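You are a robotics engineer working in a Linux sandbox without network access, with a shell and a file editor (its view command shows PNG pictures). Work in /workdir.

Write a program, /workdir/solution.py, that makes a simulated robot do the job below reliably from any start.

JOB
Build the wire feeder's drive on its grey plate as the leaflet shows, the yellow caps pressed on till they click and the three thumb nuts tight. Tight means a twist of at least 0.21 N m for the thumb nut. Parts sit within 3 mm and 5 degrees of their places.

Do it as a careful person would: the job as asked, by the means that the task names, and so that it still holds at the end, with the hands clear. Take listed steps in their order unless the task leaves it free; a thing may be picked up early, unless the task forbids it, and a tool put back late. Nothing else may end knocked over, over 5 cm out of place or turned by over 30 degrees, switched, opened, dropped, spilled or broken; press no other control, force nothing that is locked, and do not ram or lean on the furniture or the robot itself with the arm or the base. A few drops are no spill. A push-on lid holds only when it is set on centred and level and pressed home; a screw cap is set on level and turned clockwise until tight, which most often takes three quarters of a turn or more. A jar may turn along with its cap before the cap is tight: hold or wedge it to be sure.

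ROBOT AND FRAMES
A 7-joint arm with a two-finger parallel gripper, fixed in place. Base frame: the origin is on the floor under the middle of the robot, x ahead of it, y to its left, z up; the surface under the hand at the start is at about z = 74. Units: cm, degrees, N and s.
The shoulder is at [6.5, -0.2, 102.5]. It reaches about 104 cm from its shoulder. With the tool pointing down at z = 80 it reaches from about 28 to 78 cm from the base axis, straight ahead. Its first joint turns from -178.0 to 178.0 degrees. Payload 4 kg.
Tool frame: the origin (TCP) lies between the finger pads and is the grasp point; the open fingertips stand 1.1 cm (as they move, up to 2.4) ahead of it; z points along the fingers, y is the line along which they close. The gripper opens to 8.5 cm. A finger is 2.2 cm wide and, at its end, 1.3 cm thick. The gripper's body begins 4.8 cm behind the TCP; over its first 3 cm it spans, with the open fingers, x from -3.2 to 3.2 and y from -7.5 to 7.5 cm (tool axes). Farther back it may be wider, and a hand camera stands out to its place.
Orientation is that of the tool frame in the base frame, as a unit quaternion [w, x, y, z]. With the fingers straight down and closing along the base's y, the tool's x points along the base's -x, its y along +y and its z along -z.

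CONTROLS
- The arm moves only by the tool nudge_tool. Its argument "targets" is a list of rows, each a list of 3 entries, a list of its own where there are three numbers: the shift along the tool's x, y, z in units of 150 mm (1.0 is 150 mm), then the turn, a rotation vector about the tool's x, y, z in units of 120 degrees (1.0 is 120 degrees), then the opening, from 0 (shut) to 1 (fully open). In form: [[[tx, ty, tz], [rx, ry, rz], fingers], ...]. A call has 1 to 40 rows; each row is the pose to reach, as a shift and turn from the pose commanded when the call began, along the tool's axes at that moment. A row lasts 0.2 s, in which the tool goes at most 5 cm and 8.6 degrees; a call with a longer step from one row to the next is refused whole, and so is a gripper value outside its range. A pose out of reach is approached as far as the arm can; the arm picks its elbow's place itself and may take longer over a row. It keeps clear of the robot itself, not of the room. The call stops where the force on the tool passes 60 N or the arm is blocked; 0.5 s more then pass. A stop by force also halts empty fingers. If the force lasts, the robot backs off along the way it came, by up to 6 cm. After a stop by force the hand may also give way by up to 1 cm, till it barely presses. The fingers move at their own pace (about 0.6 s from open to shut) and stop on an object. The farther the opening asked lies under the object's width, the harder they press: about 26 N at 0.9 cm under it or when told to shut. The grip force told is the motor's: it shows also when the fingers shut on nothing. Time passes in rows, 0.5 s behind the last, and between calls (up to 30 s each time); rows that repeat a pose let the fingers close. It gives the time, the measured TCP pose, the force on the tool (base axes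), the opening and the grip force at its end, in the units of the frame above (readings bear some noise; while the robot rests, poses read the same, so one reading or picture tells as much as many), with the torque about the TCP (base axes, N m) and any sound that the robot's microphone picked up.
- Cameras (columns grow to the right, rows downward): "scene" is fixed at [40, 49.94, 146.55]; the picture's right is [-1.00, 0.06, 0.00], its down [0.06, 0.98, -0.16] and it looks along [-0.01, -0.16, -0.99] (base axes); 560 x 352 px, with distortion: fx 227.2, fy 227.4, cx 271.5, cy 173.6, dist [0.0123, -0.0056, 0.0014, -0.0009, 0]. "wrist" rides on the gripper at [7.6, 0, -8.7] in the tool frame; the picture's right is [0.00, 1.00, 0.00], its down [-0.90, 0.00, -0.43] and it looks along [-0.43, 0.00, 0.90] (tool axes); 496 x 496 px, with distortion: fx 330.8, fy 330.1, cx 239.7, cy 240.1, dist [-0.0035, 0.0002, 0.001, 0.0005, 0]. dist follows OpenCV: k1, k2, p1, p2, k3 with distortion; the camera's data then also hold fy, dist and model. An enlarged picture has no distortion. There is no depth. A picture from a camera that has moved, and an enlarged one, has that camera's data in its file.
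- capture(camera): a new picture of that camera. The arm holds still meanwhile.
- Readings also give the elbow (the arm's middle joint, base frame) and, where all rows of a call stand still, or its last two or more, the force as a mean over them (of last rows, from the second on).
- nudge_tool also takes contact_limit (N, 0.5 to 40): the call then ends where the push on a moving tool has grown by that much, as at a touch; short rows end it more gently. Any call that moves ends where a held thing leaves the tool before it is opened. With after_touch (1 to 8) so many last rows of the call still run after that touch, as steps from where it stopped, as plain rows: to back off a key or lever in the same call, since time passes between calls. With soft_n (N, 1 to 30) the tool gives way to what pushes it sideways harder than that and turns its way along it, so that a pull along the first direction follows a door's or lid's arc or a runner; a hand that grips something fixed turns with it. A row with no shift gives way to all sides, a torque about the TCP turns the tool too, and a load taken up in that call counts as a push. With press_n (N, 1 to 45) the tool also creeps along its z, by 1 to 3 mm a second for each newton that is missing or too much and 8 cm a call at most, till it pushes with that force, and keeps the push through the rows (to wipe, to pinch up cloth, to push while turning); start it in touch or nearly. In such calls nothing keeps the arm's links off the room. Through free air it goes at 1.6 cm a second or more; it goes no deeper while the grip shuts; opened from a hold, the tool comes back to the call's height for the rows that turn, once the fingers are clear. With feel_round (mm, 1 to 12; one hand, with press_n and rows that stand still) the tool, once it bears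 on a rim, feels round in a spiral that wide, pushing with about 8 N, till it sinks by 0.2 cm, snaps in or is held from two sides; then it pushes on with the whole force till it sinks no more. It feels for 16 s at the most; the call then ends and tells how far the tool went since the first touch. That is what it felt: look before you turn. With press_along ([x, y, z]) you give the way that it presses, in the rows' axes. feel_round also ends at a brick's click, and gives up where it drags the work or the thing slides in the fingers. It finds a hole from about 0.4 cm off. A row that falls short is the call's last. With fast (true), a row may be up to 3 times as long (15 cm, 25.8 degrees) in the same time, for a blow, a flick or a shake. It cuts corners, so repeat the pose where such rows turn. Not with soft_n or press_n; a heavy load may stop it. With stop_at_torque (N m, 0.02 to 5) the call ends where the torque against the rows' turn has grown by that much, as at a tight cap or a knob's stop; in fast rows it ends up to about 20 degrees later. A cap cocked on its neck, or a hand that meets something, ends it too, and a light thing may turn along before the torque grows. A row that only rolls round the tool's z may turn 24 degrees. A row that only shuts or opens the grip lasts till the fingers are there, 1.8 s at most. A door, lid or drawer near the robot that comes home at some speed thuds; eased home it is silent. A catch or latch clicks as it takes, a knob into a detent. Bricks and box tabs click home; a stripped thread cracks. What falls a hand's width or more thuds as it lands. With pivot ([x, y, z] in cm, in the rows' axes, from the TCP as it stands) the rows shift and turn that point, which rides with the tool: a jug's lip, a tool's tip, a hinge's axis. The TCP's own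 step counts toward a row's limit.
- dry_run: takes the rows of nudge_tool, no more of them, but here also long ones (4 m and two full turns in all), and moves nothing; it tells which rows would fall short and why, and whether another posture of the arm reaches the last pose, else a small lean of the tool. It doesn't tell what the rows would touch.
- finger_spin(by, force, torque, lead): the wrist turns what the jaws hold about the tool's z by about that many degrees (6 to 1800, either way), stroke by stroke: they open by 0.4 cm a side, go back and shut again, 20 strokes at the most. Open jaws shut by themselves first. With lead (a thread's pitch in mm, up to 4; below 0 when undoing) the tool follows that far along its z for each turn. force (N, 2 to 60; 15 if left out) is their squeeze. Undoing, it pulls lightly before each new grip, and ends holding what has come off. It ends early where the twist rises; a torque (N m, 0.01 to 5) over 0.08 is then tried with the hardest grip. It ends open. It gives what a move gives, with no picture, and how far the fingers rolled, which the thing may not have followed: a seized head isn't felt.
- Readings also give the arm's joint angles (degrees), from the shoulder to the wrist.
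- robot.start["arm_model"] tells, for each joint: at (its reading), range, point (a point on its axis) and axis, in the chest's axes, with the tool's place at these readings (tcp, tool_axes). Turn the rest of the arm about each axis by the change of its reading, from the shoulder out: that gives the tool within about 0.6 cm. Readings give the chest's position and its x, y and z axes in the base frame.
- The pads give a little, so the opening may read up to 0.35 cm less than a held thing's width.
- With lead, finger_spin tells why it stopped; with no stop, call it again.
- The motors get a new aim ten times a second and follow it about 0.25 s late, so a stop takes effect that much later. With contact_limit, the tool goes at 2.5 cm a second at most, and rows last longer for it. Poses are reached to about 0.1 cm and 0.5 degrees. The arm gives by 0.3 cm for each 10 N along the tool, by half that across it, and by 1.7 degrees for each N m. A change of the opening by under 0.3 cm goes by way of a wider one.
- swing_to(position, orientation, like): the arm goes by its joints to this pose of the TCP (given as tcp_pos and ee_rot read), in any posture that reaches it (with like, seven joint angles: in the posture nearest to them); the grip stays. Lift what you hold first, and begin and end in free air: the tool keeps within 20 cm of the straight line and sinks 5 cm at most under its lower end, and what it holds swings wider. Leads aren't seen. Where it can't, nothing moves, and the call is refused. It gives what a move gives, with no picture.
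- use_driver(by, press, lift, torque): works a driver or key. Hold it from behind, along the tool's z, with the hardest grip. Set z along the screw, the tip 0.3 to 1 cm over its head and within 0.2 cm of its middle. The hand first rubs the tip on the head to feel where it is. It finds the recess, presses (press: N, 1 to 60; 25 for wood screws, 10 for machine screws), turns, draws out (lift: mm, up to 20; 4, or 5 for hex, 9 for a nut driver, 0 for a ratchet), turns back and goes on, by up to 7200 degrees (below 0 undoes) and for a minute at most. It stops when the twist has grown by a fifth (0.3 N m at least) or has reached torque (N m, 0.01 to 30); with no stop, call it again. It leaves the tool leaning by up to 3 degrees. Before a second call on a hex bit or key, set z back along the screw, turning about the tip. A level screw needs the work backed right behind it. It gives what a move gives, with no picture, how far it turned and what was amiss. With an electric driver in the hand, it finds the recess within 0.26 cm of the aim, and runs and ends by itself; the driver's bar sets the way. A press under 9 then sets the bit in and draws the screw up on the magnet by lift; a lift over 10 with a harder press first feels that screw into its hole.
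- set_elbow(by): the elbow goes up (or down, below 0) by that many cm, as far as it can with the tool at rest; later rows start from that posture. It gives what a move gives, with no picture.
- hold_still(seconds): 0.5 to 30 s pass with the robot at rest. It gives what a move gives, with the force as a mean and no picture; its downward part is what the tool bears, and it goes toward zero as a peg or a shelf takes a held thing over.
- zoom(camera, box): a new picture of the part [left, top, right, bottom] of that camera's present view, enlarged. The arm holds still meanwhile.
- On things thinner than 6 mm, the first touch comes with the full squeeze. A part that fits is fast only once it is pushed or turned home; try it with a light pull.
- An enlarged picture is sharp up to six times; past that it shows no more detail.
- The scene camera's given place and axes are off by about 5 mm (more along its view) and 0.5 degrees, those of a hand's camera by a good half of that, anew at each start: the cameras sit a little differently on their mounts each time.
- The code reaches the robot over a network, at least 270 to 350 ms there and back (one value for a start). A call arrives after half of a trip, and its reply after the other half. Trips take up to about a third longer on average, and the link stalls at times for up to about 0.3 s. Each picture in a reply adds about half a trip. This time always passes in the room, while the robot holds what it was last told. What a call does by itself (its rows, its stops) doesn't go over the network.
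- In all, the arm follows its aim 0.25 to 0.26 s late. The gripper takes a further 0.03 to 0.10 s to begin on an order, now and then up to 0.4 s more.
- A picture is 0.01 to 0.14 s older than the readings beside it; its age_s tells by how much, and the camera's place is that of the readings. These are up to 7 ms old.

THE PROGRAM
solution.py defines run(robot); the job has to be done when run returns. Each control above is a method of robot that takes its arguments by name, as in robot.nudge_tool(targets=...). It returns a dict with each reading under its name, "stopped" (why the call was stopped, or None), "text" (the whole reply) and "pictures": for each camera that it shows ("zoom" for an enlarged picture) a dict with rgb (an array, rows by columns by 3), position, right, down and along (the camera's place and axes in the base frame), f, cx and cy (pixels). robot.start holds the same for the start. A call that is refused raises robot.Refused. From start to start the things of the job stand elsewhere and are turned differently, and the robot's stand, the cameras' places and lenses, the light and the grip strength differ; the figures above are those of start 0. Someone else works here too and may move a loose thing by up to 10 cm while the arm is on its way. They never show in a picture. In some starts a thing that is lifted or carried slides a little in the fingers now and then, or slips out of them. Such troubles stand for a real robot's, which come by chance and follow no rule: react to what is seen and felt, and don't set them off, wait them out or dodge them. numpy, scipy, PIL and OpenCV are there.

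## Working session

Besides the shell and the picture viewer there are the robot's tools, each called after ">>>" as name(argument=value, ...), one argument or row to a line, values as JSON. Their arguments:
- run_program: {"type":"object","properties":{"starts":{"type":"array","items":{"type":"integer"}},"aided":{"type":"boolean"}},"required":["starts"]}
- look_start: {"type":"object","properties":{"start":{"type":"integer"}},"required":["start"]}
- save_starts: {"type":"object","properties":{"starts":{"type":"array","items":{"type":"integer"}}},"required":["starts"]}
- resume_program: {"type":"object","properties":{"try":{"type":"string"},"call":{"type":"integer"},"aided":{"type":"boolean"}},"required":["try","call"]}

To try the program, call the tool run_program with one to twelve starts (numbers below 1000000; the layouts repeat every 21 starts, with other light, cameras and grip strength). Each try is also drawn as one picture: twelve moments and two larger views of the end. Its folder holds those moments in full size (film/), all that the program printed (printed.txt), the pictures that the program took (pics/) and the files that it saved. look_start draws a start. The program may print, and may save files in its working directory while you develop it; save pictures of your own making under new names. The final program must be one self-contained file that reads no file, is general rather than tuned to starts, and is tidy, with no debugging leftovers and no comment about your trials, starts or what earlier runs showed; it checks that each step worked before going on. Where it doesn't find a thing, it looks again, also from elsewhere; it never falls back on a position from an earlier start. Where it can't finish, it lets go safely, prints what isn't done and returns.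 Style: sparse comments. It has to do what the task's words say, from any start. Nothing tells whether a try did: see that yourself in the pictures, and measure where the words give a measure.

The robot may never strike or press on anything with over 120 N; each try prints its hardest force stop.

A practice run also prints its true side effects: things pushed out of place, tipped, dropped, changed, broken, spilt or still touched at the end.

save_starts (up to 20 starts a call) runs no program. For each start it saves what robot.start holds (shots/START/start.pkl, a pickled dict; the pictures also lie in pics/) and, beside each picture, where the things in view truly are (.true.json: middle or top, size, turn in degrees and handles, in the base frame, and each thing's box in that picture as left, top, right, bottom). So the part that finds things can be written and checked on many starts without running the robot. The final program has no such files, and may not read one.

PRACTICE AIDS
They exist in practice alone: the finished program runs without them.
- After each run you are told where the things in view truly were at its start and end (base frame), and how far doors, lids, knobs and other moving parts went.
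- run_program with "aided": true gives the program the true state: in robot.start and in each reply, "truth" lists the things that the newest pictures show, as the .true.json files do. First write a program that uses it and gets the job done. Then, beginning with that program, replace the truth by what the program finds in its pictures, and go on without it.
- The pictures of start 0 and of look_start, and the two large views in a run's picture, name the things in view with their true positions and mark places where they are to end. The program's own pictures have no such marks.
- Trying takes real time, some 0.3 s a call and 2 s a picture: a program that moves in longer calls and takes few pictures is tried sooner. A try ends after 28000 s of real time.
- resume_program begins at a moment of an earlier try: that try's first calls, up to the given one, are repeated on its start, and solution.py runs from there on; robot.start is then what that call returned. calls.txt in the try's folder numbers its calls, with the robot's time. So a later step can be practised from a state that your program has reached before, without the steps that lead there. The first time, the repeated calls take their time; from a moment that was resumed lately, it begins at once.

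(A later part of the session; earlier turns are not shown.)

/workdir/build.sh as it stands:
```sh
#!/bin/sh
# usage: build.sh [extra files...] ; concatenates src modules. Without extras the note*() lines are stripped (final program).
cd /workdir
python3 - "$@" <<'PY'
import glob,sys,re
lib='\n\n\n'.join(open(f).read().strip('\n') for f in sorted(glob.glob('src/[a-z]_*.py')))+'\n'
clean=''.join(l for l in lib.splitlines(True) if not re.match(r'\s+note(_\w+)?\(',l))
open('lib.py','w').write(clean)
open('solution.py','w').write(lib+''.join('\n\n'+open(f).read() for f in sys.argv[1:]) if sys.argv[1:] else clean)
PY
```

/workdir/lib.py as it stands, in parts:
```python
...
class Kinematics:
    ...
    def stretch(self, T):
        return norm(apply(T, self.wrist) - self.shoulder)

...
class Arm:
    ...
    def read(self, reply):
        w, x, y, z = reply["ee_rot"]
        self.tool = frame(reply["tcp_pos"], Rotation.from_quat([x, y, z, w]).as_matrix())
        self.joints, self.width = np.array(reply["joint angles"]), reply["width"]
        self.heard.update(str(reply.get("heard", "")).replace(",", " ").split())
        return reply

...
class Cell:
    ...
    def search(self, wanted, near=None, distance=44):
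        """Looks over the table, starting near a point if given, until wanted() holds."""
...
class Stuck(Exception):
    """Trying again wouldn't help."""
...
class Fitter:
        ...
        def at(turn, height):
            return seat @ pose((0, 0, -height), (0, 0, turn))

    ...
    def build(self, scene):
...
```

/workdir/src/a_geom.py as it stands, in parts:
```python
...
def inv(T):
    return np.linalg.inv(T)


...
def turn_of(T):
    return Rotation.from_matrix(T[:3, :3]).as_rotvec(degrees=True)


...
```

View /workdir/tmp/a.png

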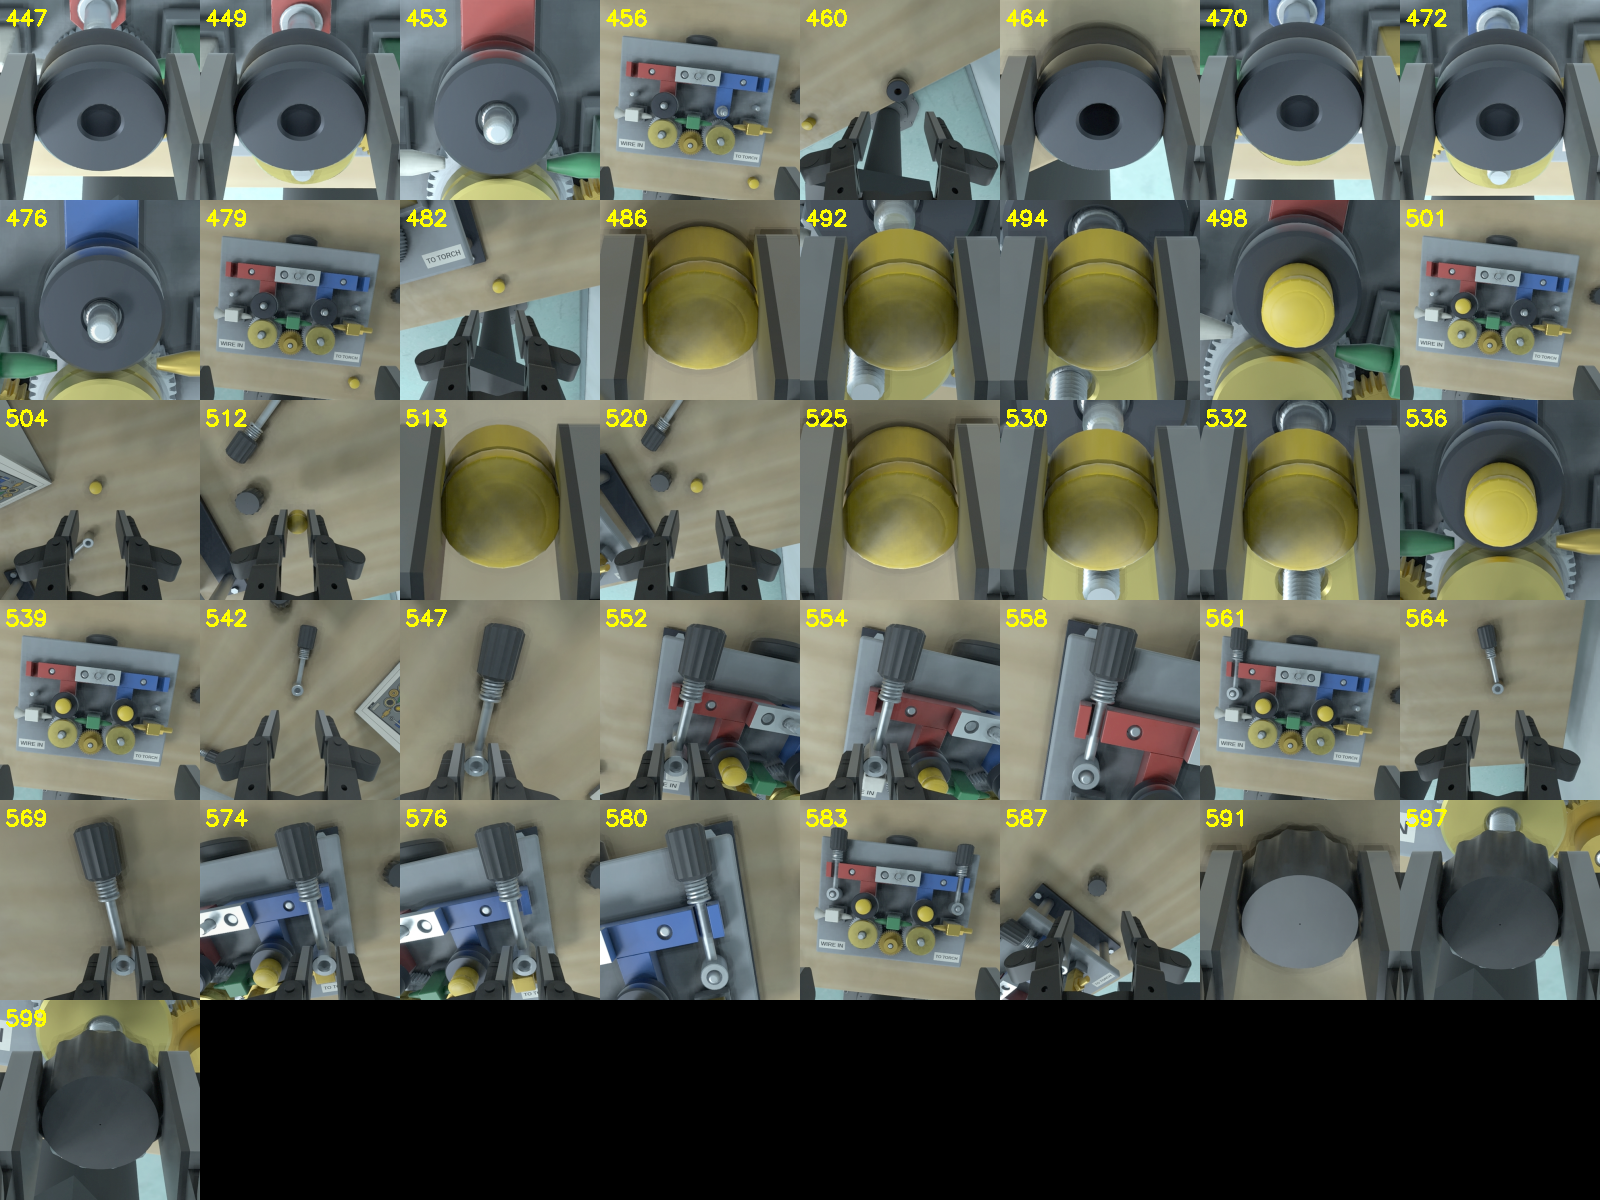

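```bash
cd /workdir && cp solution.py tmp/final_solution.py && cat > solution.py <<'E'
def run(robot):
    print(robot.start["text"][:900])
E
```

```text
(no output)
```

>>> resume_program(
  try="031_start43",
  call=351,
)

```text
start 43: the program ran to its end; ended at 754 s after 0 calls; force stops 0; side effects: none; picture: runs/032_start43/film.png
truly, at the start (base frame, cm): brass pinion middle [32.0, 61.3, 75.3], turned -55.0 degrees; drive gear middle [23.2, 74.8, 75.0], turned -12.0 degrees; grooved drive roll middle [24.3, 31.6, 75.0], turned 129.0 degrees; drive gear middle [13.7, 62.4, 75.0], turned 142.0 degrees; grooved drive roll middle [17.7, 50.5, 75.0], turned 38.0 degrees; inlet guide middle [32.6, 71.6, 76.0], turned -13.0 degrees; centre guide middle [-5.8, 64.0, 76.0], turned 141.0 degrees; outlet guide middle [24.2, 55.4, 76.0], turned -12.0 degrees; pressure arm middle [50.0, 16.2, 76.5], turned -65.0 degrees; pressure roll middle [30.3, 28.0, 75.0], turned 113.0 degrees; tension lever middle [75.7, 8.0, 75.1], turned -39.0 degrees; pressure arm middle [63.0, 11.6, 76.5], turned -172.0 degrees; pressure roll middle [47.0, 6.0, 75.0], turned 153.0 degrees; tension lever middle [60.3, 30.4, 75.1], turned 75.0 degrees; pivot bridge middle [72.6, 22.0, 74.5], turned -18.0 degrees; retaining cap middle [72.7, 32.8, 74.8], turned 33.0 degrees
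truly, at the end (base frame, cm): brass pinion middle [32.0, 61.3, 75.3], turned -55.0 degrees; drive gear middle [14.1, 55.9, 75.0], turned -48.0 degrees; grooved drive roll middle [24.3, 31.6, 75.0], turned 129.0 degrees; drive gear middle [30.9, 38.6, 82.0], turned 165.0 degrees; grooved drive roll middle [17.7, 50.5, 75.0], turned 38.0 degrees; inlet guide middle [32.6, 71.6, 76.0], turned -13.0 degrees; centre guide middle [-5.8, 64.0, 76.0], turned 141.0 degrees; outlet guide middle [24.2, 55.4, 76.0], turned -12.0 degrees; pressure arm middle [50.0, 16.2, 76.5], turned -65.0 degrees; pressure roll middle [30.3, 28.0, 75.0], turned 113.0 degrees; tension lever middle [75.7, 8.0, 75.1], turned -39.0 degrees; pressure arm middle [62.9, 11.8, 76.5], turned -171.0 degrees; pressure roll middle [47.0, 6.0, 75.0], turned 153.0 degrees; tension lever middle [60.3, 30.4, 75.1], turned 75.0 degrees; pivot bridge middle [72.6, 22.0, 74.5], turned -18.0 degrees; retaining cap middle [72.7, 32.8, 74.8], turned 33.0 degrees
time: 753.6
tcp_pos: [33.61, 17.22, 119.53]
ee_rot: [-0.106, 0.452, 0.883, 0.066]
ft_force: [0.4, 0.3, -0.7]
mean force: [0.38, -0.78, -0.21]
moment: [-0.02, 0.02, 0.01]
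width: 8.53
finger_force: 0.2
joint angles: [20.1, 3.1, 1.8, 77.8, -14.4, 102.1, 104.8]
elbow: [8.2, 0.33, 144.37]
joints allow a turn about the tool's z of: [280.0, -70.0]
chest position: [0.0, -0.0, 102.48]
chest axes: [[1.0, 0.0, 0.0], [0.0, 1.0, 0.0], [0.0, 0.0, 1.0]]
```

```bash
cd /workdir && cp tmp/final_solution.py solution.py && cmp solution.py runs/031_start20/solution.py && echo restored
```

```text
restored
```

>>> run_program(
  starts=[21002,42003,63005,84008,105010,126012,147013,168014,189015,210017,231019],
)

```text
start 21002: the program ran to its end; ended at 1807 s after 767 calls; force stops 0; side effects: none; picture: runs/033_start21002/film.png
truly, at the start (base frame, cm): brass pinion middle [46.6, 57.0, 75.3], turned 148.0 degrees; drive gear middle [32.1, 30.8, 75.0], turned -119.0 degrees; grooved drive roll middle [23.9, 69.1, 75.0], turned -15.0 degrees; drive gear middle [35.2, 68.7, 75.0], turned -76.0 degrees; grooved drive roll middle [26.7, 52.9, 75.0], turned 14.0 degrees; inlet guide middle [15.5, 50.7, 76.0], turned 40.0 degrees; centre guide middle [8.0, 71.2, 76.0], turned 0.0 degrees; outlet guide middle [32.3, 56.8, 76.0], turned 1.0 degrees; pressure arm middle [49.0, 18.0, 76.5], turned 41.0 degrees; pressure roll middle [75.7, 20.3, 75.0], turned -62.0 degrees; tension lever middle [59.1, 26.7, 75.1], turned 60.0 degrees; pressure arm middle [59.2, 12.7, 76.5], turned -9.0 degrees; pressure roll middle [39.4, 21.6, 75.0], turned -83.0 degrees; tension lever middle [77.6, 6.2, 75.1], turned -117.0 degrees; pivot bridge middle [70.8, 35.4, 74.5], turned -81.0 degrees; retaining cap middle [64.6, 32.3, 74.8], turned -141.0 degrees
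truly, at the end (base frame, cm): brass pinion middle [39.7, 34.8, 82.3], turned -143.0 degrees; drive gear middle [38.0, 38.6, 82.0], turned -56.0 degrees; grooved drive roll middle [43.6, 33.0, 84.0], turned -140.0 degrees; drive gear middle [43.6, 33.0, 82.0], turned 140.0 degrees; grooved drive roll middle [37.9, 38.7, 84.0], turned -101.0 degrees; inlet guide middle [36.4, 43.1, 83.0], turned -45.0 degrees; centre guide middle [42.3, 37.3, 83.0], turned 135.0 degrees; outlet guide middle [48.2, 31.3, 83.0], turned -45.0 degrees; pressure arm middle [41.2, 43.9, 83.5], turned -45.0 degrees; pressure roll middle [46.3, 35.8, 84.0], turned -32.0 degrees; tension lever middle [40.8, 48.2, 82.1], turned -46.0 degrees; pressure arm middle [48.8, 36.3, 83.5], turned -45.0 degrees; pressure roll middle [40.7, 41.4, 84.0], turned -68.0 degrees; tension lever middle [53.2, 35.9, 82.1], turned -44.0 degrees; pivot bridge middle [46.6, 41.7, 83.3], turned 134.0 degrees; retaining cap middle [46.4, 35.8, 85.8], turned 29.0 degrees
Setback: the fingers missed the gear.
A thumb nut is tight at 0.35 N m.
A thumb nut is tight at 0.34 N m.
A thumb nut is tight at 0.32 N m.
The drive is built: all parts are seated, both caps have clicked and the three nuts are tight.

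start 42003: the program ran to its end; ended at 1891 s after 812 calls; force stops 0; side effects: none; picture: runs/033_start42003/film.png
truly, at the start (base frame, cm): brass pinion middle [45.3, 8.7, 75.3], turned -6.0 degrees; drive gear middle [33.6, 45.8, 75.0], turned -158.0 degrees; grooved drive roll middle [35.0, 27.1, 75.0], turned 135.0 degrees; drive gear middle [22.4, 34.0, 75.0], turned -142.0 degrees; grooved drive roll middle [37.0, 18.6, 75.0], turned -12.0 degrees; inlet guide middle [43.1, 42.1, 76.0], turned 34.0 degrees; centre guide middle [21.7, 49.6, 76.0], turned -158.0 degrees; outlet guide middle [38.8, 34.6, 76.0], turned -81.0 degrees; pressure arm middle [65.9, -2.8, 76.5], turned -124.0 degrees; pressure roll middle [82.2, 1.7, 75.0], turned 142.0 degrees; tension lever middle [75.4, 11.1, 75.1], turned 176.0 degrees; pressure arm middle [78.5, -7.1, 76.5], turned 109.0 degrees; pressure roll middle [51.0, -4.9, 75.0], turned -142.0 degrees; tension lever middle [61.9, 25.0, 75.1], turned 19.0 degrees; pivot bridge middle [92.7, -10.9, 74.5], turned 143.0 degrees; retaining cap middle [45.6, 1.9, 74.8], turned 130.0 degrees
truly, at the end (base frame, cm): brass pinion middle [50.3, 10.0, 82.3], turned -91.0 degrees; drive gear middle [54.2, 8.2, 82.0], turned 139.0 degrees; grooved drive roll middle [54.2, 8.3, 84.0], turned 40.0 degrees; drive gear middle [48.6, 13.9, 82.0], turned 139.0 degrees; grooved drive roll middle [48.6, 13.9, 84.0], turned 156.0 degrees; inlet guide middle [47.0, 18.3, 83.0], turned -44.0 degrees; centre guide middle [52.8, 12.6, 83.0], turned 135.0 degrees; outlet guide middle [58.8, 6.6, 83.0], turned -45.0 degrees; pressure arm middle [51.9, 19.1, 83.5], turned -46.0 degrees; pressure roll middle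 [57.0, 11.0, 84.0], turned -172.0 degrees; tension lever middle [51.4, 23.6, 82.1], turned -44.0 degrees; pressure arm middle [59.4, 11.6, 83.5], turned -45.0 degrees; pressure roll middle [51.4, 16.7, 84.0], turned -97.0 degrees; tension lever middle [63.8, 11.1, 82.1], turned -45.0 degrees; pivot bridge middle [57.2, 16.9, 83.3], turned 135.0 degrees; retaining cap middle [51.3, 16.7, 85.8], turned 150.0 degrees
A thumb nut is tight at 0.34 N m.
A thumb nut is tight at 0.32 N m.
A thumb nut is tight at 0.36 N m.
The drive is built: all parts are seated, both caps have clicked and the three nuts are tight.

start 63005: the program ran to its end; ended at 1717 s after 752 calls; force stops 0; side effects: none; picture: runs/033_start63005/film.png
truly, at the start (base frame, cm): brass pinion middle [32.5, 48.7, 75.3], turned -141.0 degrees; drive gear middle [16.3, 57.2, 75.0], turned 26.0 degrees; grooved drive roll middle [23.0, 48.1, 75.0], turned -112.0 degrees; drive gear middle [6.3, 56.0, 75.0], turned -57.0 degrees; grooved drive roll middle [44.8, 64.8, 75.0], turned 174.0 degrees; inlet guide middle [65.3, 38.1, 76.0], turned -107.0 degrees; centre guide middle [47.2, 71.6, 76.0], turned -63.0 degrees; outlet guide middle [29.1, 43.5, 76.0], turned 109.0 degrees; pressure arm middle [36.9, 24.5, 76.5], turned -10.0 degrees; pressure roll middle [63.3, 7.8, 75.0], turned -50.0 degrees; tension lever middle [85.3, 27.9, 75.1], turned 144.0 degrees; pressure arm middle [69.5, 27.7, 76.5], turned 132.0 degrees; pressure roll middle [73.4, -1.5, 75.0], turned -65.0 degrees; tension lever middle [59.6, 17.8, 75.1], turned -132.0 degrees; pivot bridge middle [73.8, 8.9, 74.5], turned 97.0 degrees; retaining cap middle [76.1, 17.8, 74.8], turned -45.0 degrees
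truly, at the end (base frame, cm): brass pinion middle [43.3, 31.2, 82.3], turned 120.0 degrees; drive gear middle [41.4, 35.1, 82.0], turned -73.0 degrees; grooved drive roll middle [41.5, 35.1, 84.0], turned -48.0 degrees; drive gear middle [47.1, 29.5, 82.0], turned -177.0 degrees; grooved drive roll middle [47.1, 29.5, 84.0], turned 64.0 degrees; inlet guide middle [40.0, 39.5, 83.0], turned -45.0 degrees; centre guide middle [45.7, 33.7, 83.0], turned 135.0 degrees; outlet guide middle [51.6, 27.8, 83.0], turned -45.0 degrees; pressure arm middle [44.7, 40.3, 83.5], turned -45.0 degrees; pressure roll middle [44.2, 37.8, 84.0], turned -6.0 degrees; tension lever middle [56.8, 32.3, 82.1], turned -45.0 degrees; pressure arm middle [52.4, 32.7, 83.5], turned -45.0 degrees; pressure roll middle [49.9, 32.2, 84.0], turned -21.0 degrees; tension lever middle [44.3, 44.7, 82.1], turned -45.0 degrees; pivot bridge middle [50.1, 38.1, 83.3], turned -44.0 degrees; retaining cap middle [50.0, 32.2, 85.8], turned -21.0 degrees
Setback: the pressure roll slipped out of the fingers.
A thumb nut is tight at 0.35 N m.
A thumb nut is tight at 0.33 N m.
A thumb nut is tight at 0.34 N m.
The drive is built: all parts are seated, both caps have clicked and the three nuts are tight.

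start 84008: the program ran to its end; ended at 1785 s after 737 calls; force stops 0; side effects: none; picture: runs/033_start84008/film.png
truly, at the start (base frame, cm): brass pinion middle [35.1, 38.8, 75.3], turned -176.0 degrees; drive gear middle [37.1, 24.5, 75.0], turned -133.0 degrees; grooved drive roll middle [58.5, 47.8, 75.0], turned -86.0 degrees; drive gear middle [44.1, 34.1, 75.0], turned 55.0 degrees; grooved drive roll middle [39.3, 46.1, 75.0], turned -125.0 degrees; inlet guide middle [34.0, 0.4, 76.0], turned -111.0 degrees; centre guide middle [57.0, 19.2, 76.0], turned 105.0 degrees; outlet guide middle [35.3, 13.7, 76.0], turned 46.0 degrees; pressure arm middle [43.9, -22.7, 76.5], turned 139.0 degrees; pressure roll middle [54.5, -19.9, 75.0], turned -118.0 degrees; tension lever middle [64.9, 2.5, 75.1], turned -163.0 degrees; pressure arm middle [43.7, -35.0, 76.5], turned 167.0 degrees; pressure roll middle [69.9, -31.3, 75.0], turned -127.0 degrees; tension lever middle [67.9, -42.9, 75.1], turned -63.0 degrees; pivot bridge middle [63.3, -9.9, 74.5], turned -33.0 degrees; retaining cap middle [55.3, -13.7, 74.8], turned 97.0 degrees
truly, at the end (base frame, cm): brass pinion middle [42.7, 1.5, 82.3], turned -150.0 degrees; drive gear middle [44.1, 5.5, 82.0], turned -91.0 degrees; grooved drive roll middle [44.1, -2.5, 84.0], turned 131.0 degrees; drive gear middle [44.2, -2.5, 82.0], turned -56.0 degrees; grooved drive roll middle [44.1, 5.5, 84.0], turned -98.0 degrees; inlet guide middle [46.2, 9.7, 83.0], turned -90.0 degrees; centre guide middle [46.2, 1.5, 83.0], turned 90.0 degrees; outlet guide middle [46.2, -6.9, 83.0], turned -90.0 degrees; pressure arm middle [50.1, 6.8, 83.5], turned -90.0 degrees; pressure roll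 middle [48.0, 5.5, 84.0], turned -104.0 degrees; tension lever middle [53.0, 10.3, 82.1], turned -90.0 degrees; pressure arm middle [50.2, -3.9, 83.5], turned -90.0 degrees; pressure roll middle [48.0, -2.6, 84.0], turned -12.0 degrees; tension lever middle [52.9, -7.2, 82.1], turned -88.0 degrees; pivot bridge middle [52.3, 1.6, 83.3], turned 90.0 degrees; retaining cap middle [48.0, 5.5, 85.8], turned 172.0 degrees
Setback: the pinion slipped out of the fingers.
Setback: the drive roll slipped out of the fingers.
Setback: the fingers missed the red arm.
Setback: the cap slipped out of the fingers.
A thumb nut is tight at 0.34 N m.
A thumb nut is tight at 0.33 N m.
A thumb nut is tight at 0.32 N m.
The drive is built: all parts are seated, both caps have clicked and the three nuts are tight.

start 105010: the program ran to its end; ended at 1750 s after 754 calls; force stops 0; side effects: none; picture: runs/033_start105010/film.png
truly, at the start (base frame, cm): brass pinion middle [70.8, 4.0, 75.3], turned 102.0 degrees; drive gear middle [65.0, 19.8, 75.0], turned -94.0 degrees; grooved drive roll middle [63.0, 32.1, 75.0], turned 58.0 degrees; drive gear middle [46.9, 36.4, 75.0], turned 1.0 degrees; grooved drive roll middle [55.8, 18.5, 75.0], turned 125.0 degrees; inlet guide middle [65.9, 39.0, 76.0], turned 83.0 degrees; centre guide middle [60.2, 44.0, 76.0], turned 96.0 degrees; outlet guide middle [46.8, 13.9, 76.0], turned 131.0 degrees; pressure arm middle [53.5, -23.3, 76.5], turned -103.0 degrees; pressure roll middle [56.1, -14.1, 75.0], turned 97.0 degrees; tension lever middle [47.8, -0.3, 75.1], turned 179.0 degrees; pressure arm middle [61.3, -36.9, 76.5], turned 7.0 degrees; pressure roll middle [74.1, -6.1, 75.0], turned 22.0 degrees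; tension lever middle [46.2, -21.3, 75.1], turned -177.0 degrees; pivot bridge middle [71.2, -13.5, 74.5], turned 33.0 degrees; retaining cap middle [68.6, -20.8, 74.8], turned 10.0 degrees
truly, at the end (base frame, cm): brass pinion middle [52.7, 1.5, 82.3], turned -169.0 degrees; drive gear middle [54.2, 5.5, 82.0], turned -68.0 degrees; grooved drive roll middle [54.1, -2.5, 84.0], turned -68.0 degrees; drive gear middle [54.1, -2.5, 82.0], turned -114.0 degrees; grooved drive roll middle [54.2, 5.5, 84.0], turned -80.0 degrees; inlet guide middle [56.2, 9.7, 83.0], turned -90.0 degrees; centre guide middle [56.2, 1.5, 83.0], turned -90.0 degrees; outlet guide middle [56.2, -6.9, 83.0], turned -91.0 degrees; pressure arm middle [60.2, 6.9, 83.5], turned -89.0 degrees; pressure roll middle [58.0, 5.5, 84.0], turned -173.0 degrees; tension lever middle [62.9, 10.3, 82.1], turned -90.0 degrees; pressure arm middle [60.1, -3.9, 83.5], turned -90.0 degrees; pressure roll middle [58.0, -2.5, 84.0], turned 22.0 degrees; tension lever middle [62.9, -7.3, 82.1], turned -90.0 degrees; pivot bridge middle [62.4, 1.5, 83.3], turned 90.0 degrees; retaining cap middle [58.1, 5.5, 85.8], turned 30.0 degrees
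Setback: the fingers missed the pinion.
A thumb nut is tight at 0.36 N m.
A thumb nut is tight at 0.34 N m.
A thumb nut is tight at 0.32 N m.
The drive is built: all parts are seated, both caps have clicked and the three nuts are tight.

start 126012: the program ran to its end; ended at 1885 s after 802 calls; force stops 0; side effects: none; picture: runs/033_start126012/film.png
truly, at the start (base frame, cm): brass pinion middle [10.2, 61.8, 75.3], turned -138.0 degrees; drive gear middle [29.7, 60.3, 75.0], turned 8.0 degrees; grooved drive roll middle [21.6, 73.9, 75.0], turned 149.0 degrees; drive gear middle [42.5, 57.8, 75.0], turned 18.0 degrees; grooved drive roll middle [37.0, 69.4, 75.0], turned -84.0 degrees; inlet guide middle [32.5, 43.4, 76.0], turned -5.0 degrees; centre guide middle [54.9, 43.9, 76.0], turned -44.0 degrees; outlet guide middle [15.0, 52.9, 76.0], turned 20.0 degrees; pressure arm middle [64.4, 29.1, 76.5], turned -132.0 degrees; pressure roll middle [58.1, 47.6, 75.0], turned -75.0 degrees; tension lever middle [85.0, 27.7, 75.1], turned 19.0 degrees; pressure arm middle [67.9, 7.0, 76.5], turned 40.0 degrees; pressure roll middle [51.3, 10.4, 75.0], turned 52.0 degrees; tension lever middle [82.8, 8.8, 75.1], turned 150.0 degrees; pivot bridge middle [58.5, 19.6, 74.5], turned -54.0 degrees; retaining cap middle [68.1, 22.0, 74.8], turned 19.0 degrees
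truly, at the end (base frame, cm): brass pinion middle [43.3, 31.2, 82.3], turned 87.0 degrees; drive gear middle [47.1, 29.5, 82.0], turned -92.0 degrees; grooved drive roll middle [47.1, 29.4, 84.0], turned 29.0 degrees; drive gear middle [41.5, 35.1, 82.0], turned -63.0 degrees; grooved drive roll middle [41.4, 35.1, 84.0], turned 176.0 degrees; inlet guide middle [39.9, 39.5, 83.0], turned -45.0 degrees; centre guide middle [45.7, 33.8, 83.0], turned 135.0 degrees; outlet guide middle [51.7, 27.8, 83.0], turned -45.0 degrees; pressure arm middle [44.8, 40.3, 83.5], turned -45.0 degrees; pressure roll middle [44.2, 37.9, 84.0], turned -95.0 degrees; tension lever middle [44.4, 44.7, 82.1], turned -45.0 degrees; pressure arm middle [52.4, 32.8, 83.5], turned -44.0 degrees; pressure roll middle [50.0, 32.3, 84.0], turned 83.0 degrees; tension lever middle [56.7, 32.3, 82.1], turned -44.0 degrees; pivot bridge middle [50.2, 38.1, 83.3], turned -45.0 degrees; retaining cap middle [44.2, 37.9, 85.8], turned 25.0 degrees
Setback: the pressure roll slipped out of the fingers.
Setback: the arm didn't get there.
Setback: the arm didn't get there.
Setback: the pressure roll slipped out of the fingers.
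Setback: the fingers missed the cap.
A thumb nut is tight at 0.34 N m.
A thumb nut is tight at 0.31 N m.
A thumb nut is tight at 0.34 N m.
The drive is built: all parts are seated, both caps have clicked and the three nuts are tight.

start 147013: the program ran to its end; ended at 1826 s after 816 calls; force stops 0; side effects: none; picture: runs/033_start147013/film.png
truly, at the start (base frame, cm): brass pinion middle [9.7, 55.6, 75.3], turned -7.0 degrees; drive gear middle [13.3, 76.5, 75.0], turned 117.0 degrees; grooved drive roll middle [26.0, 53.0, 75.0], turned -175.0 degrees; drive gear middle [7.8, 71.1, 75.0], turned -140.0 degrees; grooved drive roll middle [31.3, 59.8, 75.0], turned 165.0 degrees; inlet guide middle [18.8, 48.2, 76.0], turned 53.0 degrees; centre guide middle [53.4, 52.6, 76.0], turned 170.0 degrees; outlet guide middle [24.7, 69.1, 76.0], turned 29.0 degrees; pressure arm middle [46.1, 20.6, 76.5], turned 38.0 degrees; pressure roll middle [61.4, 15.7, 75.0], turned 88.0 degrees; tension lever middle [55.1, 28.6, 75.1], turned -37.0 degrees; pressure arm middle [67.9, 26.3, 76.5], turned -98.0 degrees; pressure roll middle [30.5, 36.6, 75.0], turned -95.0 degrees; tension lever middle [79.7, 7.2, 75.1], turned 125.0 degrees; pivot bridge middle [81.6, 24.7, 74.5], turned -51.0 degrees; retaining cap middle [67.5, 39.9, 74.8], turned -84.0 degrees
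truly, at the end (base frame, cm): brass pinion middle [36.2, 38.3, 82.3], turned 33.0 degrees; drive gear middle [34.5, 42.2, 82.0], turned -68.0 degrees; grooved drive roll middle [34.4, 42.2, 84.0], turned 153.0 degrees; drive gear middle [40.1, 36.5, 82.0], turned -153.0 degrees; grooved drive roll middle [40.1, 36.5, 84.0], turned -155.0 degrees; inlet guide middle [32.9, 46.6, 83.0], turned -45.0 degrees; centre guide middle [38.7, 40.8, 83.0], turned 135.0 degrees; outlet guide middle [44.6, 34.9, 83.0], turned -45.0 degrees; pressure arm middle [37.7, 47.4, 83.5], turned -45.0 degrees; pressure roll middle [42.8, 39.3, 84.0], turned 118.0 degrees; tension lever middle [37.2, 51.8, 82.1], turned -45.0 degrees; pressure arm middle [45.3, 39.8, 83.5], turned -45.0 degrees; pressure roll middle [37.1, 44.9, 84.0], turned -80.0 degrees; tension lever middle [49.6, 39.4, 82.1], turned -45.0 degrees; pivot bridge middle [43.1, 45.1, 83.3], turned -45.0 degrees; retaining cap middle [42.8, 39.3, 85.8], turned -69.0 degrees
Setback: the fingers missed the gear.
Setback: the arm didn't get there.
A thumb nut is tight at 0.39 N m.
A thumb nut is tight at 0.33 N m.
A thumb nut is tight at 0.32 N m.
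The drive is built: all parts are seated, both caps have clicked and the three nuts are tight.

start 168014: the program ran to its end; ended at 1865 s after 817 calls; force stops 0; side effects: none; picture: runs/033_start168014/film.png
truly, at the start (base frame, cm): brass pinion middle [25.6, 62.7, 75.3], turned -48.0 degrees; drive gear middle [20.8, 70.3, 75.0], turned 104.0 degrees; grooved drive roll middle [16.6, 57.3, 75.0], turned 69.0 degrees; drive gear middle [16.1, 77.1, 75.0], turned 49.0 degrees; grooved drive roll middle [1.6, 66.9, 75.0], turned -176.0 degrees; inlet guide middle [35.7, 70.5, 76.0], turned 12.0 degrees; centre guide middle [10.5, 62.2, 76.0], turned -78.0 degrees; outlet guide middle [2.9, 77.0, 76.0], turned -32.0 degrees; pressure arm middle [26.4, 37.9, 76.5], turned -60.0 degrees; pressure roll middle [55.1, 14.9, 75.0], turned -43.0 degrees; tension lever middle [52.9, 26.8, 75.1], turned 28.0 degrees; pressure arm middle [68.6, 6.1, 76.5], turned -96.0 degrees; pressure roll middle [61.5, 17.7, 75.0], turned 116.0 degrees; tension lever middle [61.5, 33.6, 75.1], turned 59.0 degrees; pivot bridge middle [55.1, 40.7, 74.5], turned -15.0 degrees; retaining cap middle [47.7, 58.6, 74.8], turned -67.0 degrees
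truly, at the end (base frame, cm): brass pinion middle [32.6, 41.8, 82.3], turned 7.0 degrees; drive gear middle [30.9, 45.7, 82.0], turned 161.0 degrees; grooved drive roll middle [30.8, 45.7, 84.0], turned -51.0 degrees; drive gear middle [36.5, 40.0, 82.0], turned 66.0 degrees; grooved drive roll middle [36.5, 40.1, 84.0], turned 45.0 degrees; inlet guide middle [29.4, 50.1, 83.0], turned -45.0 degrees; centre guide middle [35.2, 44.3, 83.0], turned -45.0 degrees; outlet guide middle [41.1, 38.4, 83.0], turned -45.0 degrees; pressure arm middle [34.2, 51.0, 83.5], turned -45.0 degrees; pressure roll middle [33.6, 48.5, 84.0], turned -13.0 degrees; tension lever middle [33.7, 55.3, 82.1], turned -46.0 degrees; pressure arm middle [41.7, 43.4, 83.5], turned -46.0 degrees; pressure roll middle [39.2, 42.9, 84.0], turned 149.0 degrees; tension lever middle [46.1, 42.9, 82.1], turned -45.0 degrees; pivot bridge middle [39.6, 48.7, 83.3], turned 135.0 degrees; retaining cap middle [39.2, 42.9, 85.8], turned -77.0 degrees
Setback: the fingers missed the gear.
A thumb nut is tight at 0.34 N m.
A thumb nut is tight at 0.33 N m.
A thumb nut is tight at 0.34 N m.
The drive is built: all parts are seated, both caps have clicked and the three nuts are tight.

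start 189015: the program ran to its end; ended at 1805 s after 800 calls; force stops 0; side effects: none; picture: runs/033_start189015/film.png
truly, at the start (base frame, cm): brass pinion middle [55.0, 33.8, 75.3], turned 94.0 degrees; drive gear middle [68.3, 37.3, 75.0], turned 33.0 degrees; grooved drive roll middle [38.0, 29.5, 75.0], turned -105.0 degrees; drive gear middle [48.8, 54.1, 75.0], turned -160.0 degrees; grooved drive roll middle [36.9, 54.7, 75.0], turned 127.0 degrees; inlet guide middle [63.6, 10.3, 76.0], turned -160.0 degrees; centre guide middle [34.5, 18.3, 76.0], turned -79.0 degrees; outlet guide middle [67.8, 56.5, 76.0], turned -89.0 degrees; pressure arm middle [42.4, -10.9, 76.5], turned -91.0 degrees; pressure roll middle [52.9, -7.3, 75.0], turned 135.0 degrees; tension lever middle [61.9, -1.7, 75.1], turned 139.0 degrees; pressure arm middle [43.9, -26.1, 76.5], turned -142.0 degrees; pressure roll middle [59.2, -39.0, 75.0], turned 11.0 degrees; tension lever middle [73.3, -22.2, 75.1], turned 91.0 degrees; pivot bridge middle [37.2, 8.3, 74.5], turned -40.0 degrees; retaining cap middle [33.8, -14.1, 74.8], turned -25.0 degrees
truly, at the end (base frame, cm): brass pinion middle [42.7, 11.5, 82.3], turned 154.0 degrees; drive gear middle [44.1, 15.5, 82.0], turned 73.0 degrees; grooved drive roll middle [44.2, 15.5, 84.0], turned 125.0 degrees; drive gear middle [44.1, 7.5, 82.0], turned -140.0 degrees; grooved drive roll middle [44.2, 7.5, 84.0], turned -21.0 degrees; inlet guide middle [46.2, 19.7, 83.0], turned -90.0 degrees; centre guide middle [46.2, 11.5, 83.0], turned -90.0 degrees; outlet guide middle [46.2, 3.1, 83.0], turned -90.0 degrees; pressure arm middle [50.1, 16.8, 83.5], turned -90.0 degrees; pressure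 roll middle [48.0, 15.5, 84.0], turned 150.0 degrees; tension lever middle [53.0, 20.2, 82.1], turned -91.0 degrees; pressure arm middle [50.2, 6.1, 83.5], turned -90.0 degrees; pressure roll middle [48.1, 7.5, 84.0], turned 45.0 degrees; tension lever middle [53.0, 2.7, 82.1], turned -90.0 degrees; pivot bridge middle [52.4, 11.5, 83.3], turned 90.0 degrees; retaining cap middle [48.0, 15.5, 85.8], turned 25.0 degrees
Setback: the fingers missed the drive roll.
A thumb nut is tight at 0.39 N m.
A thumb nut is tight at 0.35 N m.
A thumb nut is tight at 0.32 N m.
The drive is built: all parts are seated, both caps have clicked and the three nuts are tight.

start 210017: the program ran to its end; ended at 1782 s after 777 calls; force stops 0; side effects: none; picture: runs/033_start210017/film.png
truly, at the start (base frame, cm): brass pinion middle [44.2, 15.8, 75.3], turned -54.0 degrees; drive gear middle [53.1, 36.5, 75.0], turned 75.0 degrees; grooved drive roll middle [75.9, 13.6, 75.0], turned 105.0 degrees; drive gear middle [61.8, 37.9, 75.0], turned 131.0 degrees; grooved drive roll middle [49.3, 54.4, 75.0], turned 174.0 degrees; inlet guide middle [58.9, 26.4, 76.0], turned -66.0 degrees; centre guide middle [46.3, 29.2, 76.0], turned 137.0 degrees; outlet guide middle [75.7, 28.6, 76.0], turned 116.0 degrees; pressure arm middle [51.8, -8.4, 76.5], turned -83.0 degrees; pressure roll middle [46.9, 2.5, 75.0], turned -2.0 degrees; tension lever middle [81.3, -15.7, 75.1], turned 68.0 degrees; pressure arm middle [50.2, -29.1, 76.5], turned 86.0 degrees; pressure roll middle [67.2, -11.2, 75.0], turned -8.0 degrees; tension lever middle [74.6, -40.0, 75.1], turned 65.0 degrees; pivot bridge middle [64.5, -35.4, 74.5], turned -152.0 degrees; retaining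 cap middle [61.3, -24.0, 74.8], turned -89.0 degrees
truly, at the end (base frame, cm): brass pinion middle [52.7, 11.5, 82.3], turned 6.0 degrees; drive gear middle [54.1, 15.5, 82.0], turned 105.0 degrees; grooved drive roll middle [54.2, 15.5, 84.0], turned 6.0 degrees; drive gear middle [54.2, 7.5, 82.0], turned 169.0 degrees; grooved drive roll middle [54.1, 7.5, 84.0], turned -146.0 degrees; inlet guide middle [56.2, 19.7, 83.0], turned -90.0 degrees; centre guide middle [56.2, 11.5, 83.0], turned -90.0 degrees; outlet guide middle [56.2, 3.1, 83.0], turned -90.0 degrees; pressure arm middle [60.1, 16.9, 83.5], turned -90.0 degrees; pressure roll middle [58.0, 15.6, 84.0], turned -166.0 degrees; tension lever middle [62.9, 20.3, 82.1], turned -90.0 degrees; pressure arm middle [60.1, 6.2, 83.5], turned -91.0 degrees; pressure roll middle [58.0, 7.6, 84.0], turned 7.0 degrees; tension lever middle [62.9, 2.7, 82.1], turned -90.0 degrees; pivot bridge middle [62.3, 11.5, 83.3], turned -90.0 degrees; retaining cap middle [58.1, 7.5, 85.8], turned -49.0 degrees
Setback: the fingers missed the bridge.
A thumb nut is tight at 0.36 N m.
A thumb nut is tight at 0.39 N m.
A thumb nut is tight at 0.39 N m.
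The drive is built: all parts are seated, both caps have clicked and the three nuts are tight.

start 231019: the program ran to its end; ended at 1778 s after 779 calls; force stops 0; side effects: none; picture: runs/033_start231019/film.png
truly, at the start (base frame, cm): brass pinion middle [12.9, 47.8, 75.3], turned -159.0 degrees; drive gear middle [27.8, 65.7, 75.0], turned -13.0 degrees; grooved drive roll middle [19.0, 60.5, 75.0], turned -45.0 degrees; drive gear middle [23.2, 52.8, 75.0], turned -59.0 degrees; grooved drive roll middle [30.0, 56.7, 75.0], turned 116.0 degrees; inlet guide middle [62.1, 45.4, 76.0], turned 143.0 degrees; centre guide middle [39.4, 76.8, 76.0], turned -126.0 degrees; outlet guide middle [8.4, 69.4, 76.0], turned -117.0 degrees; pressure arm middle [59.5, 15.4, 76.5], turned -127.0 degrees; pressure roll middle [37.7, 22.3, 75.0], turned 120.0 degrees; tension lever middle [53.7, 28.3, 75.1], turned 64.0 degrees; pressure arm middle [64.3, 2.6, 76.5], turned -120.0 degrees; pressure roll middle [79.1, 17.5, 75.0], turned -175.0 degrees; tension lever middle [49.0, 50.8, 75.1], turned 63.0 degrees; pivot bridge middle [69.0, 32.6, 74.5], turned -140.0 degrees; retaining cap middle [61.0, 36.4, 74.8], turned -132.0 degrees
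truly, at the end (base frame, cm): brass pinion middle [36.1, 38.3, 82.3], turned 86.0 degrees; drive gear middle [40.1, 36.6, 82.0], turned 27.0 degrees; grooved drive roll middle [40.0, 36.5, 84.0], turned -170.0 degrees; drive gear middle [34.4, 42.1, 82.0], turned -21.0 degrees; grooved drive roll middle [34.4, 42.2, 84.0], turned -29.0 degrees; inlet guide middle [32.9, 46.6, 83.0], turned -45.0 degrees; centre guide middle [38.6, 40.8, 83.0], turned 135.0 degrees; outlet guide middle [44.6, 34.8, 83.0], turned -45.0 degrees; pressure arm middle [37.7, 47.4, 83.5], turned -45.0 degrees; pressure roll middle [37.1, 45.0, 84.0], turned 135.0 degrees; tension lever middle [37.2, 51.8, 82.1], turned -45.0 degrees; pressure arm middle [45.3, 39.8, 83.5], turned -45.0 degrees; pressure roll middle [42.8, 39.3, 84.0], turned -145.0 degrees; tension lever middle [49.7, 39.4, 82.1], turned -44.0 degrees; pivot bridge middle [43.0, 45.2, 83.3], turned -45.0 degrees; retaining cap middle [37.2, 45.0, 85.8], turned -108.0 degrees
Setback: the inlet guide slipped out of the fingers.
A thumb nut is tight at 0.42 N m.
A thumb nut is tight at 0.32 N m.
A thumb nut is tight at 0.33 N m.
The drive is built: all parts are seated, both caps have clicked and the three nuts are tight.
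```

```bash
cd /workdir
python3 - <<'E'
import re,glob
for d in sorted(glob.glob('/workdir/runs/03[13]_start*')):
    L=[l.split() for l in open(d+'/calls.txt')]
    s=''.join(l[3][0] for l in L)
    for m in re.finditer('(?=dnd)',s):
        i=m.start(); print(d.split('/')[-1],[(L[k][0],L[k][1],L[k][3][0]) for k in range(i-2,i+5)])
E
```

```text
031_start43 [('348', '763.9', 'n'), ('349', '765.2', 'n'), ('350', '765.6', 'd'), ('351', '769.0', 'n'), ('352', '769.4', 'd'), ('353', '771.3', 'n'), ('354', '771.7', 'z')]
033_start126012 [('360', '782.1', 'z'), ('361', '782.8', 'z'), ('362', '799.2', 'd'), ('363', '802.5', 'n'), ('364', '804.1', 'd'), ('365', '807.2', 'n'), ('366', '808.7', 'd')]
033_start126012 [('362', '799.2', 'd'), ('363', '802.5', 'n'), ('364', '804.1', 'd'), ('365', '807.2', 'n'), ('366', '808.7', 'd'), ('367', '812.6', 'n'), ('368', '813.0', 'z')]
033_start147013 [('70', '117.9', 'z'), ('71', '118.5', 'z'), ('72', '130.3', 'd'), ('73', '133.1', 'n'), ('74', '135.1', 'd'), ('75', '141.3', 'n'), ('76', '141.7', 'z')]
033_start168014 [('28', '54.9', 'z'), ('29', '56.2', 'z'), ('30', '57.1', 'd'), ('31', '59.6', 'n'), ('32', '60.0', 'd'), ('33', '64.0', 'n'), ('34', '64.3', 'z')]
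```

```bash
cd /workdir && cat > solution.py <<'E'
def run(robot):
    print(robot.start["text"][:1100])
E
```

```text
(no output)
```

>>> resume_program(
  try="033_start147013",
  call=73,
)

```text
start 147013: the program ran to its end; ended at 130 s after 0 calls; force stops 0; side effects: none; picture: runs/034_start147013/film.png
truly, at the start (base frame, cm): brass pinion middle [9.7, 55.6, 75.3], turned -7.0 degrees; drive gear middle [13.3, 76.5, 75.0], turned 117.0 degrees; grooved drive roll middle [26.0, 53.0, 75.0], turned -175.0 degrees; drive gear middle [7.8, 71.1, 75.0], turned -140.0 degrees; grooved drive roll middle [31.3, 59.8, 75.0], turned 165.0 degrees; inlet guide middle [18.8, 48.2, 76.0], turned 53.0 degrees; centre guide middle [53.4, 52.6, 76.0], turned 170.0 degrees; outlet guide middle [24.7, 69.1, 76.0], turned 29.0 degrees; pressure arm middle [46.1, 20.6, 76.5], turned 38.0 degrees; pressure roll middle [61.4, 15.7, 75.0], turned 88.0 degrees; tension lever middle [55.1, 28.6, 75.1], turned -37.0 degrees; pressure arm middle [67.9, 26.3, 76.5], turned -98.0 degrees; pressure roll middle [30.5, 36.6, 75.0], turned -95.0 degrees; tension lever middle [79.7, 7.2, 75.1], turned 125.0 degrees; pivot bridge middle [81.6, 24.7, 74.5], turned -51.0 degrees; retaining cap middle [67.5, 39.9, 74.8], turned -84.0 degrees
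truly, at the end (base frame, cm): brass pinion middle [9.7, 55.6, 75.3], turned -7.0 degrees; drive gear middle [13.3, 76.5, 75.0], turned 117.0 degrees; drive gear middle [6.8, 79.2, 75.0], turned -132.0 degrees; inlet guide middle [18.8, 48.2, 76.0], turned 53.0 degrees; centre guide middle [53.4, 52.6, 76.0], turned 170.0 degrees; outlet guide middle [24.7, 69.1, 76.0], turned 29.0 degrees; pressure arm middle [46.1, 20.6, 76.5], turned 38.0 degrees; pressure roll middle [61.4, 15.7, 75.0], turned 88.0 degrees; tension lever middle [55.1, 28.6, 75.1], turned -37.0 degrees; pressure arm middle [67.9, 26.3, 76.5], turned -98.0 degrees; tension lever middle [79.7, 7.2, 75.1], turned 125.0 degrees; pivot bridge middle [81.6, 24.7, 74.5], turned -51.0 degrees; retaining cap middle [67.5, 39.9, 74.8], turned -84.0 degrees; retaining cap middle [62.9, 36.8, 74.8], turned 5.0 degrees; thumb nut middle [-0.2, 65.1, 75.1], turned 29.0 degrees; thumb nut middle [38.8, 62.0, 75.1], turned 66.0 degrees
time: 130.2
tcp_pos: [14.04, 74.96, 86.04]
ee_rot: [-0.073, 0.604, 0.791, 0.057]
ft_force: [1.1, 0.3, 2.9]
moment: [-0.05, 0.0, -0.01]
width: 6.32
finger_force: 0.0
joint angles: [82.0, 67.3, -0.8, 27.0, -3.4, 76.0, 23.6]
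elbow: [11.74, 38.38, 119.04]
joints allow a turn about the tool's z of: [210.0, -160.0]
chest position: [-0.0, 0.01, 102.48]
chest axes: [[1.0, 0.0, 0.0], [0.0, 1.0, 0.0002], [0.0, -0.0002, 1.0]]
```

>>> resume_program(
  try="033_start168014",
  call=31,
)

```text
start 168014: the program ran to its end; ended at 58 s after 0 calls; force stops 0; side effects: none; picture: runs/035_start168014/film.png
truly, at the start (base frame, cm): brass pinion middle [25.6, 62.7, 75.3], turned -48.0 degrees; drive gear middle [20.8, 70.3, 75.0], turned 104.0 degrees; grooved drive roll middle [16.6, 57.3, 75.0], turned 69.0 degrees; drive gear middle [16.1, 77.1, 75.0], turned 49.0 degrees; grooved drive roll middle [1.6, 66.9, 75.0], turned -176.0 degrees; inlet guide middle [35.7, 70.5, 76.0], turned 12.0 degrees; centre guide middle [10.5, 62.2, 76.0], turned -78.0 degrees; outlet guide middle [2.9, 77.0, 76.0], turned -32.0 degrees; pressure arm middle [26.4, 37.9, 76.5], turned -60.0 degrees; pressure roll middle [55.1, 14.9, 75.0], turned -43.0 degrees; tension lever middle [52.9, 26.8, 75.1], turned 28.0 degrees; pressure arm middle [68.6, 6.1, 76.5], turned -96.0 degrees; pressure roll middle [61.5, 17.7, 75.0], turned 116.0 degrees; tension lever middle [61.5, 33.6, 75.1], turned 59.0 degrees; pivot bridge middle [55.1, 40.7, 74.5], turned -15.0 degrees; retaining cap middle [47.7, 58.6, 74.8], turned -67.0 degrees
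truly, at the end (base frame, cm): brass pinion middle [25.6, 62.7, 75.3], turned -48.0 degrees; drive gear middle [20.8, 70.3, 75.0], turned 104.0 degrees; grooved drive roll middle [16.6, 57.3, 75.0], turned 69.0 degrees; drive gear middle [16.1, 77.1, 75.0], turned 49.0 degrees; grooved drive roll middle [1.6, 66.9, 75.0], turned -176.0 degrees; inlet guide middle [35.7, 70.5, 76.0], turned 12.0 degrees; centre guide middle [10.5, 62.2, 76.0], turned -78.0 degrees; outlet guide middle [2.9, 77.0, 76.0], turned -32.0 degrees; pressure arm middle [26.4, 37.9, 76.5], turned -60.0 degrees; pressure roll middle [55.1, 14.9, 75.0], turned -43.0 degrees; tension lever middle [52.9, 26.8, 75.1], turned 28.0 degrees; pressure arm middle [68.6, 6.1, 76.5], turned -96.0 degrees; pressure roll middle [61.5, 17.7, 75.0], turned 116.0 degrees; tension lever middle [61.5, 33.6, 75.1], turned 59.0 degrees; pivot bridge middle [55.1, 40.7, 74.5], turned -15.0 degrees; retaining cap middle [47.7, 58.6, 74.8], turned -67.0 degrees
time: 57.9
tcp_pos: [5.43, 64.03, 105.88]
ee_rot: [-0.092, 0.698, 0.705, 0.091]
ft_force: [0.7, -0.7, 0.6]
mean force: [-0.35, -0.34, 0.14]
moment: [0.0, 0.0, 0.0]
width: 8.49
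finger_force: 0.2
joint angles: [86.8, 36.2, -7.8, 55.4, 5.4, 73.8, -2.8]
elbow: [8.04, 24.68, 136.84]
joints allow a turn about the tool's z of: [190.0, -200.0]
chest position: [0.0, 0.0, 102.49]
chest axes: [[1.0, 0.0, 0.0], [0.0, 1.0, 0.0], [0.0, 0.0, 1.0]]
```

```bash
cd /workdir && cp tmp/final_solution.py solution.py && cmp solution.py runs/031_start20/solution.py && echo restored
```

```text
restored
```

```bash
cd /workdir && python3 - <<'E'
import re,glob,os
for d in sorted(glob.glob('/workdir/runs/02[0-8]_start*')):
    if not os.path.exists(d+'/debug.txt'): continue
    L=[l.split() for l in open(d+'/calls.txt') if len(l.split())>3]
    s=''.join(l[3][0] for l in L); dbg=open(d+'/debug.txt').read()
    for m in re.finditer('(?=dnd)',s):
        n=L[m.start()+1][0]; k=re.search(r'\[%s [\d.]+\].*\n.*'%n,dbg)
        print(d.split('/')[-1],k and k.group(0)[:330])
E
grep -c "didn't get there" runs/02[0-8]*/debug.txt | grep -v ':0'; for d in 034_start147013 035_start168014; do cat runs/$d/calls.txt | tail -2; done
```

```text
023_start22 [465 984.5] nudge_tool {'targets': 25} tcp [67.92, 20.96, 113.27] F [1.1, 0.5, 0.8] w 8.54 q [23, 34, 10, 47, -7, 79, 3]  
   [467 991.7] nudge_tool {'targets': 30} tcp [-1.55, 67.3, 114.17] F [0.4, 0.2, 0.5] w 8.54 q [93, 34, -7, 46, 5, 74, -3]  
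023_start22 [467 991.7] nudge_tool {'targets': 30} tcp [-1.55, 67.3, 114.17] F [0.4, 0.2, 0.5] w 8.54 q [93, 34, -7, 46, 5, 74, -3]  
   [469 1000.3] nudge_tool {'targets': 37} tcp [72.98, 0.7, 113.61] F [-0.5, -0.1, 0.0] w 8.54 q [3, 44, 10, 25, -8, 96, 2]  
023_start22 [469 1000.3] nudge_tool {'targets': 37} tcp [72.98, 0.7, 113.61] F [-0.5, -0.1, 0.0] w 8.54 q [3, 44, 10, 25, -8, 96, 2]  
   [471 1007.8] nudge_tool {'targets': 31} tcp [18.8, 78.17, 111.51] F [0.2, -0.5, 0.9] w 8.54 q [81, 46, 0, 34, 1, 64, 0]  
023_start26 [550 1204.7] nudge_tool {'targets': 30} tcp [9.04, 68.15, 95.58] F [0.2, 0.7, -0.6] w 8.5 q [92, 44, 9, 58, -7, 62, 4]  
   [552 1208.5] nudge_tool {'targets': 13} tcp [29.51, 79.17, 94.68] F [-0.3, 0.3, -0.5] w 8.5 q [76, 58, 10, 38, -10, 55, 4]  
024_start3 [134 272.9] nudge_tool {'targets': 2} tcp [78.9, -15.87, 101.99] F [-0.4, -0.9, -0.8] w 4.52 q [-9, 60, 23, 16, -21, 91, 3]  
=== FLIP cap
024_start6 [113 212.8] nudge_tool {'targets': 2} tcp [75.55, 25.33, 101.76] F [-0.5, 1.0, -0.2] w 4.49 q [16, 58, -22, 22, 21, 87, -4]  
=== FLIP cap
026_start6 [415 1181.6] nudge_tool {'targets': 7} tcp [71.55, 32.32, 85.13] F [-0.9, 0.0, -1.7] w 4.62 q [7, 52, -14, 85, 109, -21, -70]  
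set down [26.    15.001 -5.02 ] [ 0. -0. -1.]
runs/024_start6/debug.txt:1
72 127.5 s dry_run
73 130.2 s nudge_tool
30 55.3 s dry_run
31 57.9 s nudge_tool
```

```bash
cd /workdir && cat > tmp/short.py <<'E'
_settle = Arm.settle
def settle(self, reply, goal):
    r = _settle(self, reply, goal)
    if self.aim is not goal and not reply["stopped"] or reply["stopped"] and 'contact' not in reply['stopped'] and 'touch' not in reply['stopped']:
        print('SHORT', self.robot.n, (self.tool - goal)[:3, 3], turn_of(inv(goal) @ self.tool), round(self.kin.stretch(goal), 1), round(self.kin.span, 1), self.joints, reply['stopped'], reply['text'][-260:].replace('\n', ' | '))
    if self.robot.n > 85: raise Stuck('enough')
    return r
Arm.settle = settle
Fitter.give_up = lambda self: None
E
./build.sh tmp/dbg.py tmp/short.py
```

```text
(no output)
```

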